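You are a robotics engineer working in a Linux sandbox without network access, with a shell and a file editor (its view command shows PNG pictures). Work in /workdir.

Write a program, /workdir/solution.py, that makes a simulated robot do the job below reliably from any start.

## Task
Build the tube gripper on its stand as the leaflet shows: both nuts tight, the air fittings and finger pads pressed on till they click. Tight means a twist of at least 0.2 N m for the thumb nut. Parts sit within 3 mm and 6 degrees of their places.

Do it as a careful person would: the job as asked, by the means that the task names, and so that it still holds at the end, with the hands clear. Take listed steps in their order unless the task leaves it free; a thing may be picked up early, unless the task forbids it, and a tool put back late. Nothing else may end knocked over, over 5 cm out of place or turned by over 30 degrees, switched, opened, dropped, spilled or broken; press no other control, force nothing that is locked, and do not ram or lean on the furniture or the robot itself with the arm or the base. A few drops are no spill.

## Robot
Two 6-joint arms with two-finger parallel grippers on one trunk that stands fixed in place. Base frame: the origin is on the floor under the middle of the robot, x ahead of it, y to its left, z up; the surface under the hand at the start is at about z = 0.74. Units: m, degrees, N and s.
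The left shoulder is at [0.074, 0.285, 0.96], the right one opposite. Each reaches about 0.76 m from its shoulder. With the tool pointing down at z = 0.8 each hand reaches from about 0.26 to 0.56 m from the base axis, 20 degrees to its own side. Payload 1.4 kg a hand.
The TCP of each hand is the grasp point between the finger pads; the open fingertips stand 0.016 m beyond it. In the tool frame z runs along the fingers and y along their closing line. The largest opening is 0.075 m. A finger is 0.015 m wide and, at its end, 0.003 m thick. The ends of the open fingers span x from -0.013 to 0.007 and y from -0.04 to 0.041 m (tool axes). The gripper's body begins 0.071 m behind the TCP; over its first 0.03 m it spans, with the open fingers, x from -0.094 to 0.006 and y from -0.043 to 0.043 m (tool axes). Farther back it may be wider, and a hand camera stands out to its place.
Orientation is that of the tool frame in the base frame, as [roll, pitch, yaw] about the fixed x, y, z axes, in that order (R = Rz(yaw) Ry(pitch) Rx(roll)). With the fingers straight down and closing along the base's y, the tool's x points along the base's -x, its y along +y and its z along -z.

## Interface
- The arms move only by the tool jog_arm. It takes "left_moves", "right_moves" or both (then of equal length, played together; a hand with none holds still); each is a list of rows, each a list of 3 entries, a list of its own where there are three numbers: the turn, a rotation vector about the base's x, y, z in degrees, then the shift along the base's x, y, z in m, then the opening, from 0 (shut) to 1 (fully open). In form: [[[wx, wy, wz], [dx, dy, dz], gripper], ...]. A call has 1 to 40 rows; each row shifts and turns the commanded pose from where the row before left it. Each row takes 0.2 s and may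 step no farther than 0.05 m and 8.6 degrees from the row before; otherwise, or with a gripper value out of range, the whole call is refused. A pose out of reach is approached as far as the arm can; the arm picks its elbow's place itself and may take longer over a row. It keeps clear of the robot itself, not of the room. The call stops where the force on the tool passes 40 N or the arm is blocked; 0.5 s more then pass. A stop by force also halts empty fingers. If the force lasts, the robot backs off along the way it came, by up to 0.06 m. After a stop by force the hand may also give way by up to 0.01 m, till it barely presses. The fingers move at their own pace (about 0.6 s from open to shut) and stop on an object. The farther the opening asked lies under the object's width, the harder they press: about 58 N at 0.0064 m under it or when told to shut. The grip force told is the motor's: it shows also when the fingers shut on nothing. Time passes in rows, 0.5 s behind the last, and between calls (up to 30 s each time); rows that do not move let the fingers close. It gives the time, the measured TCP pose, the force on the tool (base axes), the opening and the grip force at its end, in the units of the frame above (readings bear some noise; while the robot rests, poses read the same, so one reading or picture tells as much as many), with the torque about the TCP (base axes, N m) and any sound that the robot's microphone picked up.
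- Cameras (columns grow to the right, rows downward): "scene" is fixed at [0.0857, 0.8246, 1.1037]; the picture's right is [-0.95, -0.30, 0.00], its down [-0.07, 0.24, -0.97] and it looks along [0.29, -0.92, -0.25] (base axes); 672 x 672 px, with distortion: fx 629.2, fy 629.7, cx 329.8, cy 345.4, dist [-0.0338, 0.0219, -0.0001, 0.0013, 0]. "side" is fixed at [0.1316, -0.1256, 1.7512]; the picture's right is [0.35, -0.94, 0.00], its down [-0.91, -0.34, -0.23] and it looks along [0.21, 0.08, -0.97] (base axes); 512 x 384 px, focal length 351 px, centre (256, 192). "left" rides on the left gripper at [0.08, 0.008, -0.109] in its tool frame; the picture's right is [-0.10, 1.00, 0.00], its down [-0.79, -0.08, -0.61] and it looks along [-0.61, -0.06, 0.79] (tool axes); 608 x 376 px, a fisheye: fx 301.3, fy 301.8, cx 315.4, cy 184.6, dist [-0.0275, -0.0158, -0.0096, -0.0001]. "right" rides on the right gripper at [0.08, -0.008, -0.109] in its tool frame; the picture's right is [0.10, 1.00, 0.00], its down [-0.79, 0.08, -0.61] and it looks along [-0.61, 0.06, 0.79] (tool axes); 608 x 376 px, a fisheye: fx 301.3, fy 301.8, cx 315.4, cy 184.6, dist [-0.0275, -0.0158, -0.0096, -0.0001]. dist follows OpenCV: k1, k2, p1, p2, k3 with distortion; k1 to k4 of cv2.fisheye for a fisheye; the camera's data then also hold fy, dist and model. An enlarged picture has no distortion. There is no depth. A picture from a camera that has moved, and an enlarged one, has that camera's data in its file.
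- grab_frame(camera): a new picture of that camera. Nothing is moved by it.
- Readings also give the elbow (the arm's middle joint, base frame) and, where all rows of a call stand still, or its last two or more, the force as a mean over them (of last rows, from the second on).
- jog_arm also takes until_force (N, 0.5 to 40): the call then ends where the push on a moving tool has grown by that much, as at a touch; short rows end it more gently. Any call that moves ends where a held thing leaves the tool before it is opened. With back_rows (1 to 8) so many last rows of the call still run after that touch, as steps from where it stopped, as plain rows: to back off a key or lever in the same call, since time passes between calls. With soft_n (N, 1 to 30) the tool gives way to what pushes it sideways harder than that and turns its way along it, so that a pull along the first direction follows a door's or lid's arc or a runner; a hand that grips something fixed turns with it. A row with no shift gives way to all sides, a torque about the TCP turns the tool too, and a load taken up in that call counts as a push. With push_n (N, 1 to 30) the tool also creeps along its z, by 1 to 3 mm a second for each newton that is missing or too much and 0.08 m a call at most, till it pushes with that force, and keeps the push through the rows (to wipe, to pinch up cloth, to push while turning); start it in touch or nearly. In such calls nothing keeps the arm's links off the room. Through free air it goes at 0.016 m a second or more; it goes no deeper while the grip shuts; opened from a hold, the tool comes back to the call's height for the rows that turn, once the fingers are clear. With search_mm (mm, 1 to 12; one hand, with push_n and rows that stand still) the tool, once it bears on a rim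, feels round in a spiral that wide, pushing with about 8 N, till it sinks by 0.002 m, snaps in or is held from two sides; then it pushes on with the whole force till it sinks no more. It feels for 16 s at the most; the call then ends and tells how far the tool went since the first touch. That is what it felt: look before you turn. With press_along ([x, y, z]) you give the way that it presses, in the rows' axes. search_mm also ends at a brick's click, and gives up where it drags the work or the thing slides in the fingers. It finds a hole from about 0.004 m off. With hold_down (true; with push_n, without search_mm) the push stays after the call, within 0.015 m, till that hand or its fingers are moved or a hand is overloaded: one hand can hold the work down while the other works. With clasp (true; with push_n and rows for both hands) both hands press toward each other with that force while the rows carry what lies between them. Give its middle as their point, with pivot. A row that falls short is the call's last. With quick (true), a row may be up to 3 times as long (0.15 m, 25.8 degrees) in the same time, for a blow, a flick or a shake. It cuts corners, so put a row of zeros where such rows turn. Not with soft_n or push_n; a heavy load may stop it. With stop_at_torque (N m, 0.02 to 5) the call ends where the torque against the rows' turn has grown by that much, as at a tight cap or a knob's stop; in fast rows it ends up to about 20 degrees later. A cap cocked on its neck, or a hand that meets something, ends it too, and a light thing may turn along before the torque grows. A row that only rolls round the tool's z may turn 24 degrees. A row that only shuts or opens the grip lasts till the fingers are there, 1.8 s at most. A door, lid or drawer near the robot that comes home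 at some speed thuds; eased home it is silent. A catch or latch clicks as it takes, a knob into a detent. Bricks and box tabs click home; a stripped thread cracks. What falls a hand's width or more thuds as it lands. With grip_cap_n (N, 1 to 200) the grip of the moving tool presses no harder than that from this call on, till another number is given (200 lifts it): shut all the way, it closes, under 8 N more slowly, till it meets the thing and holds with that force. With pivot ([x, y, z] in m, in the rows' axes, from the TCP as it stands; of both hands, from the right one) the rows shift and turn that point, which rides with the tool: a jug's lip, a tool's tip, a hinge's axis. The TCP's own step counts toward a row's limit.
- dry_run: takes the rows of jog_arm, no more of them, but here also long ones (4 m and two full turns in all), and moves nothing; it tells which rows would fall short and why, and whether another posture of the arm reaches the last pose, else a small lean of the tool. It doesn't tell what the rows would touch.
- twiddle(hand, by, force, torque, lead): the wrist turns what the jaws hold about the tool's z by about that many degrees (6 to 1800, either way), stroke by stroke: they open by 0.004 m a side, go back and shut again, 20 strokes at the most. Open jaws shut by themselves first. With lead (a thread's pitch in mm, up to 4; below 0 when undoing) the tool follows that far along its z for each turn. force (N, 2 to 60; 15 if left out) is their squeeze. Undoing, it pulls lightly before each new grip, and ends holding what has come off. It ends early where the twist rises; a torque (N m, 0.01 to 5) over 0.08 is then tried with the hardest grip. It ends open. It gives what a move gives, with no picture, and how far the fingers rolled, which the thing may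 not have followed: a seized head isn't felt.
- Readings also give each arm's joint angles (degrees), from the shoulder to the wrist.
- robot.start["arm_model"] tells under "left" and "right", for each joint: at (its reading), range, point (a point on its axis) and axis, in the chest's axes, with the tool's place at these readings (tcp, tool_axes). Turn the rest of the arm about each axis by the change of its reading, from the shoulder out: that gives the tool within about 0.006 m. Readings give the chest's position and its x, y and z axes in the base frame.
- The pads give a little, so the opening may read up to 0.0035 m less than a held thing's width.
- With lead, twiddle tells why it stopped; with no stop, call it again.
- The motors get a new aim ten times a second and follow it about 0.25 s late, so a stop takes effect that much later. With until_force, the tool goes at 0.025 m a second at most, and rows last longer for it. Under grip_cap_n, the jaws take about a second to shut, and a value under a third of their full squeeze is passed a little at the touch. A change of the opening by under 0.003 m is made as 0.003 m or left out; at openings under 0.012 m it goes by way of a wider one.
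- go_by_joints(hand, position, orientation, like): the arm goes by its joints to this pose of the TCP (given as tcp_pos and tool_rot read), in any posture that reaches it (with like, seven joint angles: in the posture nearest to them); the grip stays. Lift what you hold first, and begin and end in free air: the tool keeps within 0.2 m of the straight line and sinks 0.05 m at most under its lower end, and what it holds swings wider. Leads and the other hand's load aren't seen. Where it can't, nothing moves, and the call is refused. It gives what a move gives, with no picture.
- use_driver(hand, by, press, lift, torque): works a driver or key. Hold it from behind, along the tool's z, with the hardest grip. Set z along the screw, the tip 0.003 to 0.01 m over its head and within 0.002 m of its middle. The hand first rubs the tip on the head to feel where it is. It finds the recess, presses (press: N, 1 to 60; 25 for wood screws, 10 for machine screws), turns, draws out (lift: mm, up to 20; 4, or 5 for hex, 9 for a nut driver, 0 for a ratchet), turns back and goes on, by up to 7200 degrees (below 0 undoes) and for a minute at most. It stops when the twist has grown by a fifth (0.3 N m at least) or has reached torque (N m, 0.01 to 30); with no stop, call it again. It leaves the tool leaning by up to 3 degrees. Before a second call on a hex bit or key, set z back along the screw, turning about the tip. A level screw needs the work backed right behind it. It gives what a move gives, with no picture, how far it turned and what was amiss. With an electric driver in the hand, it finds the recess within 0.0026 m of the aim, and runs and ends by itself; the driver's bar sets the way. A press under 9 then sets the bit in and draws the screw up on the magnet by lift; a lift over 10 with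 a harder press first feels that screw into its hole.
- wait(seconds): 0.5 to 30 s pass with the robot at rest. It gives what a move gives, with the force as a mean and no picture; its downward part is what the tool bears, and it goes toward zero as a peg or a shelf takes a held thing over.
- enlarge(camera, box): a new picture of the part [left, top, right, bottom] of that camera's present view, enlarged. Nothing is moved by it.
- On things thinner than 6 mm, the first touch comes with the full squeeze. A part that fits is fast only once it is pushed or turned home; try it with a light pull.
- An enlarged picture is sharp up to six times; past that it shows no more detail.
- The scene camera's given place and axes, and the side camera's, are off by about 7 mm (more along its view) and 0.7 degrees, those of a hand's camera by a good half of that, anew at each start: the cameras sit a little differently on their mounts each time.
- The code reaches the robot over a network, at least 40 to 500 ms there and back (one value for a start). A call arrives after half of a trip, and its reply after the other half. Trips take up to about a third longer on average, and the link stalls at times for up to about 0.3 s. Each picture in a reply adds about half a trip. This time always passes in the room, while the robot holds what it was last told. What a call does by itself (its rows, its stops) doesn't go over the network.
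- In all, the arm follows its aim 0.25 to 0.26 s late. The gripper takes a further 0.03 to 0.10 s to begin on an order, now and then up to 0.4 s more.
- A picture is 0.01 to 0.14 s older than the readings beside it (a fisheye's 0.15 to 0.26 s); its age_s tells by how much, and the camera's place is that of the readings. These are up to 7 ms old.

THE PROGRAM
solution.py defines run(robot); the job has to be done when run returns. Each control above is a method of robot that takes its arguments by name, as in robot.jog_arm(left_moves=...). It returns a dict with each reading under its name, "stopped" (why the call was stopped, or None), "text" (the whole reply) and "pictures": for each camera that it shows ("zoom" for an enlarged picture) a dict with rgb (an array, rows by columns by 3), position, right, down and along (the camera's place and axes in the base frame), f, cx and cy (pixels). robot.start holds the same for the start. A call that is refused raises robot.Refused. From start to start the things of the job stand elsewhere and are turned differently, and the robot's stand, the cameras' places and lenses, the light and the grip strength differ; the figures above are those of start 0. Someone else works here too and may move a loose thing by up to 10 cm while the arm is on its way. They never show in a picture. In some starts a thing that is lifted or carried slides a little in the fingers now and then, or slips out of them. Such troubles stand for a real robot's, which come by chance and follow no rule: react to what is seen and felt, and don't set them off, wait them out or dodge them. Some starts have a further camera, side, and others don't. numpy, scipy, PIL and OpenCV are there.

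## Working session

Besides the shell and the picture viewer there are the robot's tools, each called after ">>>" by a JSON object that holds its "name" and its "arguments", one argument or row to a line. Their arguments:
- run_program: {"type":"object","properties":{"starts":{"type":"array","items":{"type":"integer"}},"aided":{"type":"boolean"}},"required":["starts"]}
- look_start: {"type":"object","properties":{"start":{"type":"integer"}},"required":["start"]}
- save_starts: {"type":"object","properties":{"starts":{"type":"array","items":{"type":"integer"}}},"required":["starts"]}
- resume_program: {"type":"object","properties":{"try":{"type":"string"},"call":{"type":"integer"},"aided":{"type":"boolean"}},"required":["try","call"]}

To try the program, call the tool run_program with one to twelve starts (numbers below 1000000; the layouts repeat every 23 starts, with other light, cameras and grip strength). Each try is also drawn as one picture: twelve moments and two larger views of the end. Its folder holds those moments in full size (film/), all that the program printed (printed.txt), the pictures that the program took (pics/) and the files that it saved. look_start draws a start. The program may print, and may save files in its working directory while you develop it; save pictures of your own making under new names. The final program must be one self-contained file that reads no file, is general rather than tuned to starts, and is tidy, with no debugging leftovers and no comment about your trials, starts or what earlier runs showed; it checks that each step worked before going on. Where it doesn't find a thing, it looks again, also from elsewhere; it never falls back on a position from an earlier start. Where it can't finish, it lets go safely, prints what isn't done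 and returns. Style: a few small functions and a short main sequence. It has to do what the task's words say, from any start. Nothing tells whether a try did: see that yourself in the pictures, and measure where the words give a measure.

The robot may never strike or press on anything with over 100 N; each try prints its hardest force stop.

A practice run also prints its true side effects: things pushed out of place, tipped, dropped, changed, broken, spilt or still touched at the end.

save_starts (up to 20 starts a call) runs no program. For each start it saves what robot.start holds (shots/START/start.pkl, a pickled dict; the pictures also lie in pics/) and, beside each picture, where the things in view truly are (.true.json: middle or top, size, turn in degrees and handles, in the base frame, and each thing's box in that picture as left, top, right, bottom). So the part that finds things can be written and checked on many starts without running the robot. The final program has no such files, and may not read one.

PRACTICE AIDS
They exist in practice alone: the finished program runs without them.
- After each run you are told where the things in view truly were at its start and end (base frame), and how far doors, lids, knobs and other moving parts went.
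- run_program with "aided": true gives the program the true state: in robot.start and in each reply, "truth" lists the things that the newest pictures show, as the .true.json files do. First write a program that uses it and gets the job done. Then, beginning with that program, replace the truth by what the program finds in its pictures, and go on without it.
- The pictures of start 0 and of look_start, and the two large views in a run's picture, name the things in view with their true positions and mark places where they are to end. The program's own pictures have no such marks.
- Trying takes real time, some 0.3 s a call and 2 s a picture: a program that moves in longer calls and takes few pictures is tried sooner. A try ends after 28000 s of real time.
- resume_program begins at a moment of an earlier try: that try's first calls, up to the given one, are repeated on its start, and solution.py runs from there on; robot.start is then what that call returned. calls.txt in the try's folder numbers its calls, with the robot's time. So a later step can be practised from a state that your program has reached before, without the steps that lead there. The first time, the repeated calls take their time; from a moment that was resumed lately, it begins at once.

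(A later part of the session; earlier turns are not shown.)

View /tmp/m.png

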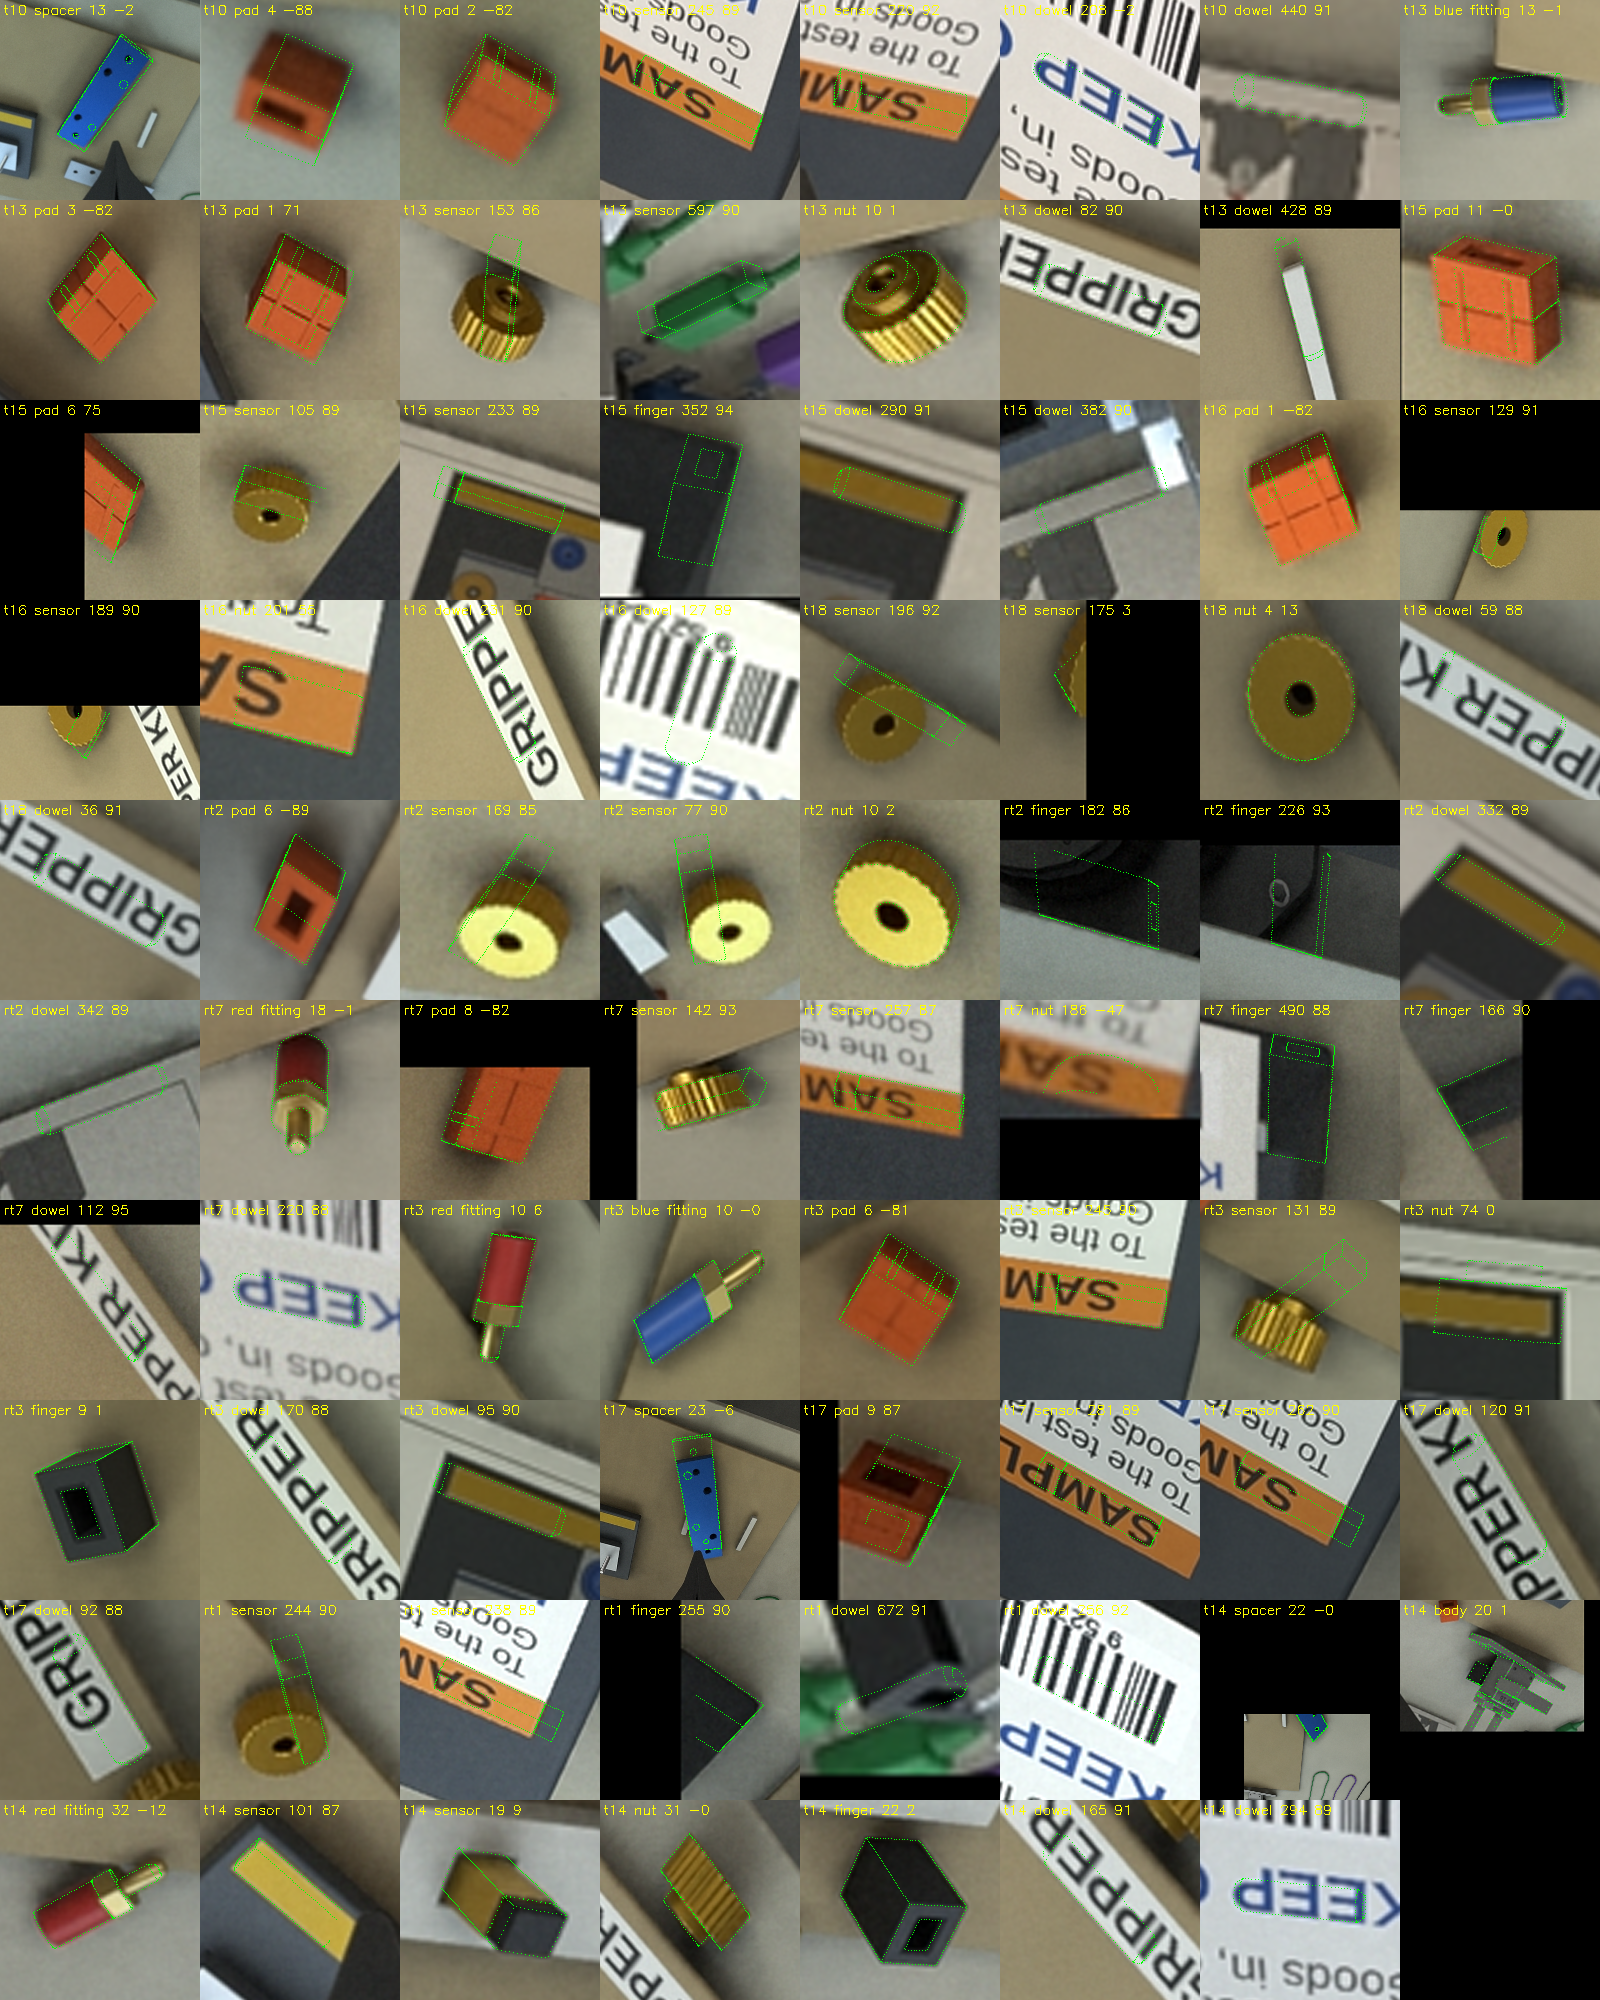

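```bash
cd /workdir; ls; ls src dev runs; wc -l src/*.py; cat src/a_math.py src/b_shape.py
```

```text
dev
pics
runs
shots
solution.py
src
start0
dev:
b1.pkl
b1.py
e1.py
e2.py
e3.py
e4.py
ex0.py
f1.py
fit0.py
g1.py
g2.py
g3.py
g4.pkl
g4.py
g5.pkl
g5.py
g6.py
g7.py
g8.py
kin0.py
lay.py
mont.py
off.py
s1.pkl
s1.py
s2.pkl
s2.py
s3.py
s4.py
t1.py
x1.py
x2.py

runs:
002_start0
003_start0
004_start0
005_start0
006_start0
007_start0
008_start0
009_start0
010_start0
011_start0
012_start1
012_start14
012_start17
012_start3
013_start10
013_start13
013_start15
013_start16
013_start18
013_start2
013_start7

src:
a_math.py
b_shape.py
c_parts.py
d_vision.py
e_find.py
  114 src/a_math.py
   82 src/b_shape.py
   79 src/c_parts.py
  167 src/d_vision.py
  117 src/e_find.py
  559 total
"""Builds the tube gripper on its stand. Lengths are in mm, angles in degrees, forces in N."""
import collections
import functools
import itertools

import cv2
import numpy as np
from numpy.linalg import inv, norm, solve
from scipy.spatial import ConvexHull
from scipy.spatial.transform import Rotation

X, Y, Z = np.eye(3)
TABLE, BOARD = 740, 750


class Trouble(Exception):
    """A step that did not work out."""


# ---------------------------------------------------------------- poses

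def pose(turn=(0, 0, 0), shift=(0, 0, 0)):
    """4x4 poses from rotation vectors and shifts; either may be an array of them."""
    w, shift = np.broadcast_arrays(np.radians(turn), shift)
    angle = norm(w, axis=-1)[..., None, None] + 1e-12
    k = np.cross(np.eye(3), w[..., None, :]) / angle
    T = np.zeros(w.shape[:-1] + (4, 4))
    T[..., :3, :3] = np.eye(3) + np.sin(angle) * k + (1 - np.cos(angle)) * k @ k
    T[..., :3, 3], T[..., 3, 3] = shift, 1
    return T


def spin(axis, angle):
    return pose(np.multiply.outer(angle, axis))


def at(x=0, y=0, z=0):
    return pose(shift=np.stack(np.broadcast_arrays(x, y, z), -1))


def nudge(step):
    """The pose of a 6-vector: turn, then shift."""
    return pose(step[..., :3], step[..., 3:])


def gap(A, B):
    """The 6-vector that leads from pose A to pose B, in the axes of A."""
    D = inv(A) @ B
    return np.concatenate([Rotation.from_matrix(D[..., :3, :3]).as_rotvec(degrees=True), D[..., :3, 3]], -1)


def place(T, points):
    return points @ np.swapaxes(T[..., :3, :3], -1, -2) + T[..., None, :3, 3]


def unit(v):
    return v / (norm(v, axis=-1, keepdims=True) + 1e-12)


def angle(a, b):
    return np.degrees(np.arccos(np.clip((unit(a) * unit(b)).sum(-1), -1, 1)))


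def heading(v):
    return np.degrees(np.arctan2(v[..., 1], v[..., 0]))


def facing(axis):
    """The least turn that brings z onto the axis."""
    return pose(unit(np.cross(Z, axis) + 1e-9 * X) * angle(Z, axis)[..., None])


def downward(yaw, pitch=0, roll=0):
    """The tool pointing down, leaning by pitch towards the heading yaw, with its camera behind it."""
    return spin(Z, yaw) @ spin(X, roll) @ spin(Y, 180 - np.asarray(pitch))


# ---------------------------------------------------------------- kinematics

AXES = np.array([Z, Y, Y, Y, X, Z])
LINKS = at(*np.array([[20, 0, 0], [0, 0, 264], [-60, 0, 245], [0, 0, 73.9], [0, 0, 0], [44.1, 0, 166.5]]).T)
LOW, HIGH = np.array([[-148, -88, 2, -88, -88, -118], [148, 118, 175, 88, 88, 118]])
STIFFNESS = np.radians([80e3, 80e3, 80e3, 10e3, 10e3, 10e3])


def frames(base, q):
    """The frames of the six joints, before each one turns, and last that of the tool."""
    chain = [at(*base)]
    for i, axis in enumerate(AXES):
        chain.append(chain[-1] @ spin(axis, q[..., i]) @ LINKS[i])
    return chain


def joints(base, T):
    """The joint angles for tool poses; not a number where the arm is too short."""
    wrist = T[..., :3, :] @ [-44.1, 0, -166.5, 1] - base
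    yaw = heading(wrist)
    R = spin(Z, -yaw) @ T
    pitch, side = np.arctan2(R[..., 0, 2], R[..., 2, 2]) % (2 * np.pi), np.arcsin(-R[..., 1, 2].clip(-1, 1))
    roll = heading((spin(X, -np.degrees(side)) @ spin(Y, -np.degrees(pitch)) @ R)[..., 0])
    r, z = norm(wrist[..., :2], axis=-1) - 20 - 73.9 * np.sin(pitch), wrist[..., 2] - 73.9 * np.cos(pitch)
    upper, fore = 264, np.hypot(60, 245)
    cosine = (r * r + z * z - upper ** 2 - fore ** 2) / (2 * upper * fore)
    bend = np.arccos(np.where(abs(cosine) < 1, cosine, np.nan))
    shoulder = np.arctan2(r, z) - np.arctan2(fore * np.sin(bend), upper + fore * np.cos(bend))
    elbow = bend + np.arctan2(60, 245)
    return np.stack([yaw, *np.degrees([shoulder, elbow, pitch - shoulder - elbow, side]), roll], -1)


def leeway(q):
    """Degrees to the nearest joint limit or to the stretched elbow."""
    return np.nan_to_num(np.minimum(q - LOW - [0, 0, 22, 0, 0, 0], HIGH - q).min(-1), nan=-99)


# ---------------------------------------------------------------- shapes

def rect(width, depth, z, x=0, y=0):
    return np.array([[-1, -1, 0], [1, -1, 0], [1, 1, 0], [-1, 1, 0]]) * [width / 2, depth / 2, 0] + [x, y, z]


def ring(diameter, z, x=0, y=0, corners=20):
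    return place(spin(Z, np.arange(corners) * 360 / corners), X[None] * diameter / 2)[:, 0] + [x, y, z]


def slab(width, depth, bottom, top, x=0, y=0):
    return np.vstack([rect(width, depth, z, x, y) for z in (bottom, top)])


def rod(diameter, bottom, top, x=0, y=0, corners=20):
    return np.vstack([ring(diameter, z, x, y, corners) for z in (bottom, top)])


class Shape:
    """Convex solids (corners, colour) and flat marks (outline, colour), as bounding planes and sample points."""

    def __init__(self, solids=(), marks=(), step=2):
        self.solids, self.marks, self.step = list(solids), list(marks), step
        self.planes, self.edges, self.faces = [], [np.zeros((0, 12))], [np.zeros((0, 7))]
        for corners, colour in self.solids:
            self.add_solid(ConvexHull(corners), colour)
        for outline, colour in self.marks:
            normal = unit(np.cross(outline[1] - outline[0], outline[2] - outline[1]))
            for a, b in zip(outline, np.roll(outline, 1, 0)):
                self.add_edge(a, b, normal, normal)
            for triangle in zip(outline[1:], outline[2:], itertools.repeat(outline[0])):
                self.add_face(np.array(triangle), normal, colour)
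        self.edges, self.faces = np.vstack(self.edges), np.vstack(self.faces)
        self.corners = np.vstack([corners for corners, _ in self.solids + self.marks])
        self.middle = (self.corners.min(0) + self.corners.max(0)) / 2
        self.radius = norm(self.corners - self.middle, axis=1).max()

    def add_solid(self, hull, colour):
        self.planes.append(np.unique(hull.equations.round(6), axis=0))
        normals = hull.equations[:, :3]
        for i, triangle in enumerate(hull.simplices):
            self.add_face(hull.points[triangle], normals[i], colour)
            for k, j in enumerate(hull.neighbors[i]):
                if j > i and normals[i] @ normals[j] < 0.9999:
                    self.add_edge(*hull.points[np.delete(triangle, k)], normals[i], normals[j])

    def add_edge(self, a, b, first, second):
        count = int(norm(b - a) / self.step + len(self.edges) * 0.618 % 1)
        points = a + (np.arange(count)[:, None] + 0.5) / max(count, 1) * (b - a)
        self.edges.append(np.c_[points, np.tile(np.r_[unit(b - a), first, second], (count, 1))])

    def add_face(self, triangle, normal, colour):
        count = int(norm(np.cross(*(triangle[1:] - triangle[0]))) / (4 * self.step ** 2) + len(self.faces) * 0.618 % 1)
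        u, v = np.sqrt((np.arange(count) + 0.5) / max(count, 1)), (np.arange(count) * 0.618 + 0.5) % 1
        points = np.c_[1 - u, u * (1 - v), u * v] @ triangle
        self.faces.append(np.c_[points, np.tile(np.r_[normal, colour], (count, 1))])

    def planes_at(self, T):
        return [planes @ inv(T) for planes in self.planes]


def outside(solids, points):
    """How far each point lies outside all the solids, each given by its planes."""
    if not solids:
        return np.full(points.shape[:-1], 999.0)
    planes = np.vstack(solids)
    starts = np.cumsum([0] + [len(p) for p in solids[:-1]])
    return np.maximum.reduceat(points @ planes[:, :3].T + planes[:, 3], starts, -1).min(-1)


def hidden(solids, points, eye, margin=-0.25):
    """Which points the solids, grown by the margin, hide from the eye."""
    if not solids or not len(points):
        return np.zeros(len(points), bool)
    planes = np.vstack(solids)
    starts = np.cumsum([0] + [len(p) for p in solids[:-1]])
    rate = (eye - points) @ planes[:, :3].T + 1e-9
    cross = (margin - points @ planes[:, :3].T - planes[:, 3]) / rate
    enter = np.maximum.reduceat(np.where(rate < 0, cross, 0), starts, 1).clip(0)
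    return (enter < np.minimum.reduceat(np.where(rate > 0, cross, 1), starts, 1).clip(max=1)).any(1)
```

```bash
cd /workdir; cat src/c_parts.py src/d_vision.py
```

```text
# ---------------------------------------------------------------- the kit and the hand

ANY, GREY, BLACK, YELLOW, GOLD, ORANGE, RED, BLUE = range(8)
BOTH = (-1, 1)


def finger_pieces(width, sections):
    """Both fingers as convex pieces; a section gives z, the back edge, the inner face's relief and the thickness."""
    cuts = [[(x, width / 2 + relief + y, z) for x in (back, 6) for y in (0, thick)]
            for z, back, relief, thick in sections]
    return [(np.array(a + b) * [1, side, 1], BLACK) for a, b in zip(cuts, cuts[1:]) for side in BOTH]


FINGER = ((16, -6.7, 0, 2.85), (-10.65, -29, 0.65, 6.9), (-30, -47.3, 2.1, 13.5), (-56, -90, 3, 22), (-74, -94, 3, 22))


@functools.cache
def hand(width):
    """The gripper in the tool frame: fingers, rail, motor, and last the camera's stalk and the camera."""
    body = (slab(104, 88, -92, -70, -42), rod(62, -200, -92, -44, 0, 8), slab(90, 24, -135, -119, 32),
            place(at(80, 0, -109) @ spin(Y, -37.6), slab(28, 44, -28, 0)))
    return Shape(finger_pieces(width, FINGER) + [(piece, BLACK) for piece in body], step=5)


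def fingertips(width):
    shape = Shape(finger_pieces(width, FINGER[:3]), step=0.8)
    shape.edges = shape.edges[(abs(shape.edges[:, 5]) > 0.3) | (shape.edges[:, 2] > 15.9)]
    return shape


def fitting(colour):
    stem = np.vstack([ring(3.6, 0), rod(5.9, 1.8, 12)])
    return Shape([(stem, GOLD), (rod(14, 12, 18), GOLD), (rod(13.3, 18, 37.7), colour)], [(ring(5.5, 37.7), ANY)], 0.8)


def body():
    solids = [(slab(152, 40, 0, 6.8), GREY), (slab(45.2, 29.6, 6.8, 62), GREY), (slab(59.6, 15.5, 62, 68), GREY),
              (slab(57.8, 26, 26, 54, 0, 28), BLACK), (slab(58, 38, 32, 48, 0, -34), GREY)]
    marks = []
    for side, colour in zip(BOTH, (RED, BLUE)):
        solids += [(slab(17.6, 19.6, 68, 76, 18 * side), GREY), (slab(6, 10, 76, 119, 18 * side), GREY)]
        marks += [(ring(7.1, 6.8, 62 * side), ANY), (ring(9.3, 6.8, 36 * side, 11), ANY),
                  (rect(10.8, 8.6, 54, 16 * side, 31.2), BLACK), (ring(20.8, 48, 16 * side, -40), colour),
                  (ring(6.3, 48, 16 * side, -40), ANY)]
    return Shape(solids, marks, 2)


def pad():
    ribs = [place(at(8 * side, y, 10) @ spin(Y, 90 * side), rect(16, 1.7, 0)) for side in BOTH for y in (-5, 5)]
    return Shape([(slab(16, 20, 0, 10), ORANGE), (slab(15.8, 19.8, 10, 19.8), ORANGE)],
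                 [(outline, ORANGE) for outline in ribs + [rect(8.5, 12.6, 0)[::-1]]], 0.8)


# Each part's origin is the middle of its underside as it is fitted; the stand's lies on its block between the studs.
SHAPES = {
    "stand": Shape([(slab(188.9, 118.9, -27.6, -11.9, 0, -10.2), BLACK), (slab(152, 48, -11.9, 0), GREY)]
                   + [(rod(5.8, 0, 33.5, 62 * side, 0, 16), ANY) for side in BOTH],
                   [(rect(180.4, 14.3, -11.7, 0, -59.1), YELLOW)]
                   + [(ring(8.6, 0, 36 * side, 10.8), BLACK) for side in BOTH], 2.5),
    "dowel": Shape([(np.vstack([rod(8, 1.6, 30.4), rod(5.7, 0, 32)]), ANY)], step=0.8),
    "spacer": Shape([(slab(152, 44, 0.3, 12), BLUE)],
                    [(ring(size, z, x * side, y)[::way], ANY) for side in BOTH for z, way in ((12, 1), (0.3, -1))
                     for size, x, y in ((7.3, 62, 0), (9.5, 36, 11))], 2),
    "body": body(),
    "nut": Shape([(rod(15, 0, 4.3), GOLD), (rod(25.5, 4.3, 16, corners=32), GOLD)],
                 [(ring(7.3, 16), ANY), (ring(7.3, 0)[::-1], ANY)], 0.8),
    "sensor": Shape([(slab(10, 8, 0, 36.8), YELLOW), (slab(9.85, 7.8, 36.8, 44), BLACK)], step=0.8),
    "red fitting": fitting(RED),
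    "blue fitting": fitting(BLUE),
    "finger": Shape([(slab(16, 19.9, 0, 34), BLACK)],
                    [(rect(6.4, 10.4, 34), BLACK), (rect(6.4, 10.4, 0)[::-1], BLACK)], 0.8),
    "pad": pad(),
    "board": Shape([(slab(600, 320, -10, 0), ANY), (slab(165, 24, 0, 12.5, 202.5, 100), GREY),
                    (slab(80, 24, 0, 15, 157.5, 35), GREY)] + [(slab(8, 60, 0, 10, x, -55), GREY) for x in (-250, -160)],
                   [(ring(size, 12.5, x, 100), BLACK) for x, size in ((135, 9), (180, 7), (225, 9), (270, 7))], 4),
    "box": Shape([(slab(110, 120, 0, 74), ANY)], step=4),
}


# ---------------------------------------------------------------- seeing

def ramp(value, zero, one):
    return np.clip((value - zero) / (one - zero), 0, 1)


def tones(rgb, board):
    """Redness, blueness and lightness, as logarithms relative to the colour of the board."""
    r, g, b = np.moveaxis(np.log((rgb + 8) / (board + 8)), -1, 0)
    return r - g, b - g, (r + g + b) / 3


def colours(rgb, board):
    """How well pixels agree with each of the kit's colours."""
    red, blue, light = tones(rgb, board)
    plain = ramp(abs(red + 0.1), 0.3, 0.2) * ramp(abs(blue - 0.15), 0.35, 0.25)
    brass = ramp(blue, -0.1, -0.35) * ramp(red, 0.45, 0.3)
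    return np.array([0 * red, plain * ramp(blue, 0.05, 0.18), plain * ramp(light, -0.2, -0.6), brass, brass,
                     ramp(red, 0.3, 0.45) * ramp(blue, -0.08, -0.2), ramp(red, 0.2, 0.4) * ramp(blue, -0.18, -0.06),
                     ramp(blue, 0.38, 0.55)])


class View:
    """An enlarged picture of a hand camera, with the arm's state when it was taken."""

    def __init__(self, picture, arm):
        self.rgb = cv2.GaussianBlur(picture["rgb"].astype(np.float32), (0, 0), 0.9)
        self.f, self.centre = picture["f"], np.array([picture["cx"], picture["cy"]]) - 0.5
        self.arm, self.q, self.width = arm, arm.q.copy(), arm.width
        self.locate()

    def locate(self):
        self.tool = self.arm.tool(self.q)
        self.camera = self.tool @ self.arm.mount
        self.eye, self.layers = self.camera[:3, 3], {}
        self.hand = [planes - [0, 0, 0, 1.2] for planes in hand(round(self.width)).planes_at(self.tool)[:-3]]

    def pixels(self, points):
        c = (points - self.eye) @ self.camera[:3, :3]
        return self.centre + self.f * c[..., :2] / c[..., 2:].clip(1)

    def points(self, pixels, z):
        """Where the rays of pixels meet the height z."""
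        rays = np.c_[pixels - self.centre, np.full(len(pixels), self.f)] @ self.camera[:3, :3].T
        return self.eye + rays * ((z - self.eye[2]) / rays[:, 2].clip(max=-1))[:, None]

    def zoom(self, point):
        """Pixels to a millimetre at that point."""
        return self.f / max(20, (point - self.eye) @ self.camera[:3, 2])

    def shows(self, points, blockers=()):
        inside = (abs(self.pixels(points) / self.rgb.shape[1::-1] - 0.5) < 0.49).all(1)
        inside[inside] = ~hidden(self.hand + list(blockers), points[inside], self.eye)
        return inside

    def sample(self, pixels):
        return cv2.remap(self.rgb, pixels.astype(np.float32), None, cv2.INTER_LINEAR, borderMode=cv2.BORDER_REPLICATE)

    def maps(self, scale):
        """The shrunken picture as maps from 0 to 255: one for each colour, then edges of eight directions."""
        if scale not in self.layers:
            small = cv2.resize(self.rgb, None, fx=1 / scale, fy=1 / scale, interpolation=cv2.INTER_AREA)
            level = 8 * (small.mean(2, keepdims=True) + 30)
            gx, gy = cv2.Sobel(small, -1, 1, 0) / level, cv2.Sobel(small, -1, 0, 1) / level
            cos, sin = (gx * gx - gy * gy).sum(2), 2 * (gx * gy).sum(2)
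            strength, turn = 1 - 1 / (1 + np.hypot(cos, sin) / 0.02 ** 2), np.arctan2(sin, cos)
            edges = [cv2.GaussianBlur(strength * np.cos(turn - k * np.pi / 4).clip(0) ** 2, (0, 0), 0.7)
                     for k in range(8)]
            stack = np.uint8(255 * np.concatenate([colours(small, self.arm.board_colour), edges]))
            self.layers[scale] = np.pad(stack, ((0, 0), (40, 40), (40, 40)))
        return self.layers[scale]


def outline(view, shape, T, blockers, most=500):
    """The edge points that the view shows: in the shape's frame, as pixels, with their normals and lengths there."""
    points, along, first, second = np.hsplit(shape.edges, 4)
    sight = place(inv(T), view.eye[None]) - points
    a, b = (sight * first).sum(1) > 0, (sight * second).sum(1) > 0
    rounded = abs((first * second).sum(1) - 0.95) < 0.0495
    keep = np.flatnonzero(np.where(rounded, a ^ b, a | b))
    skip = 1 + len(keep) // most
    keep = keep[::skip][view.shows(place(T, points[keep[::skip]]), shape.planes_at(T) + list(blockers))]
    pixels = view.pixels(place(T, points[keep]))
    tangent = view.pixels(place(T, points[keep] + along[keep])) - pixels
    return points[keep], pixels, unit(tangent[:, ::-1] * [-1, 1]), norm(tangent, axis=1) * shape.step * skip


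def patches(view, shape, T, blockers, most=120):
    """Pixels at which the view should show the shape's coloured faces, and those colours."""
    points, normals, colour = place(T, shape.faces[:, :3]), shape.faces[:, 3:6] @ T[:3, :3].T, shape.faces[:, 6]
    area = np.cumsum((unit(view.eye - points) * normals).sum(1).clip(0) * (colour != ANY))
    keep = np.searchsorted(area, np.linspace(0, area[-1], most + 2)[1:-1] if area[-1] else [])
    keep = keep[view.shows(points[keep], shape.planes_at(T) + list(blockers))]
    return view.pixels(points[keep]), colour[keep].astype(int)


def slide(view, shape, T, reach, blockers=(), grain=1.0):
    """Shifts a pose across the view, by up to reach, to where edges and colours match best. Gives match and pose."""
    _, pixels, normals, lengths = outline(view, shape, T, blockers, 200)
    if len(pixels) < 12:
        return 0, T
    zoom = view.zoom(place(T, shape.middle[None])[0])
    scale = int(2 ** np.clip(max(round(np.log2(zoom * grain)), np.ceil(np.log2(zoom * reach / 38))), 0, 4))
    r = min(39, int(reach * zoom / scale) + 1)
    windows = np.lib.stride_tricks.sliding_window_view(view.maps(scale), (2 * r + 1,) * 2, (1, 2))

    def match(pixels, layers, weights):
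        u, v = ((pixels + 0.5) // scale).astype(int).T + 40 - r
        return np.tensordot(np.float32(weights / (255 * weights.sum() + 1e-9)), windows[layers, v, u], 1)

    spots, colour = patches(view, shape, T, blockers, 60)
    total = match(pixels, 8 + np.round(heading(normals) / 22.5).astype(int) % 8, lengths)
    total += 0.5 * match(spots, colour, np.ones(len(spots)))
    _, best, _, spot = cv2.minMaxLoc(total)
    return best, at(*view.camera[:3, :2] @ (np.array(spot) - r) * scale / zoom) @ T


def seek_edges(view, pixels, normals, reach):
    """For each pixel, the offset to the likeliest edge along its normal and how clear that edge is."""
    steps = np.arange(-reach - 2, reach + 3)
    line = pixels[:, None] + steps[:, None] * normals[:, None]
    profile = sum(view.sample(line + side * normals[:, None, ::-1] * [-1, 1]) for side in (-1.5, 0, 1.5)) / 3
    slope = norm(profile[:, 2:] - profile[:, :-2], axis=2) / 2
    contrast = slope[:, 1:-1] / (profile[:, 2:-2].mean(2) + 30)
    peaks = (slope[:, 1:-1] >= slope[:, 2:]) & (slope[:, 1:-1] >= slope[:, :-2])
    merit = peaks * (contrast.clip(max=0.06) + 0.1 * contrast) * np.exp(-(steps[2:-2] / reach) ** 2)
    i, j = np.arange(len(pixels)), merit.argmax(1)
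    a, b, c = slope[i, j], slope[i, j + 1], slope[i, j + 2]
    offset = steps[j + 2] + np.clip((a - c) / (2 * (a - 2 * b + c) - 1e-9), -0.5, 0.5)
    return offset, peaks[i, j] * ramp(contrast[i, j], 0.008, 0.03)


Fit = collections.namedtuple("Fit", "merit support colour T cov")


def refine(view, shape, T, prior, cov, blockers=(), reaches=(8, 5, 3, 2)):
    """Fits a shape's pose to the edges in a view, from T, given a prior pose and its covariance."""
    trust = inv(cov)
    for reach in reaches:
        points, pixels, normals, lengths = outline(view, shape, T, blockers)
        if len(points) < 12:
            return Fit(-1e9, 0, 0, prior, cov)
        offset, clear = seek_edges(view, pixels, normals, reach)
        relative = inv(view.camera) @ T
        c = place(relative, points)
        push = view.f / c[:, 2:] * np.c_[normals, -(normals * c[:, :2]).sum(1) / c[:, 2]] @ relative[:3, :3]
        J, step, pull = np.c_[np.radians(np.cross(points, push)), push], np.zeros(6), trust @ gap(T, prior)
        share = lengths * min(1 / 8, 80 / lengths.sum())
        for _ in range(6):
            weight = share * clear / (1 + ((offset - J @ step) / (0.25 * reach + 0.3)) ** 2)
            total = J.T * weight @ J + trust
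            step = solve(total, J.T * weight @ offset + pull)
        T = T @ nudge(step)
    zoom = view.zoom(place(T, shape.middle[None])[0])
    support = np.average(clear * np.exp(-((offset - J @ step) / max(1, 0.3 * zoom)) ** 2), weights=lengths)
    spots, colour = patches(view, shape, T, blockers)
    agreement = 1
    if len(spots):
        agreement = colours(view.sample(spots[None])[0], view.arm.board_colour)[colour, np.arange(len(spots))].mean()
    return Fit((support + 0.5 * agreement - 0.7) * lengths.sum() / zoom, support, agreement, T, inv(total))


def spread(turn, shift):
    """The covariance of a pose that is known to within a turn and a shift."""
    return np.diag(np.r_[turn * np.ones(3), shift * np.ones(3)] ** 2)
```

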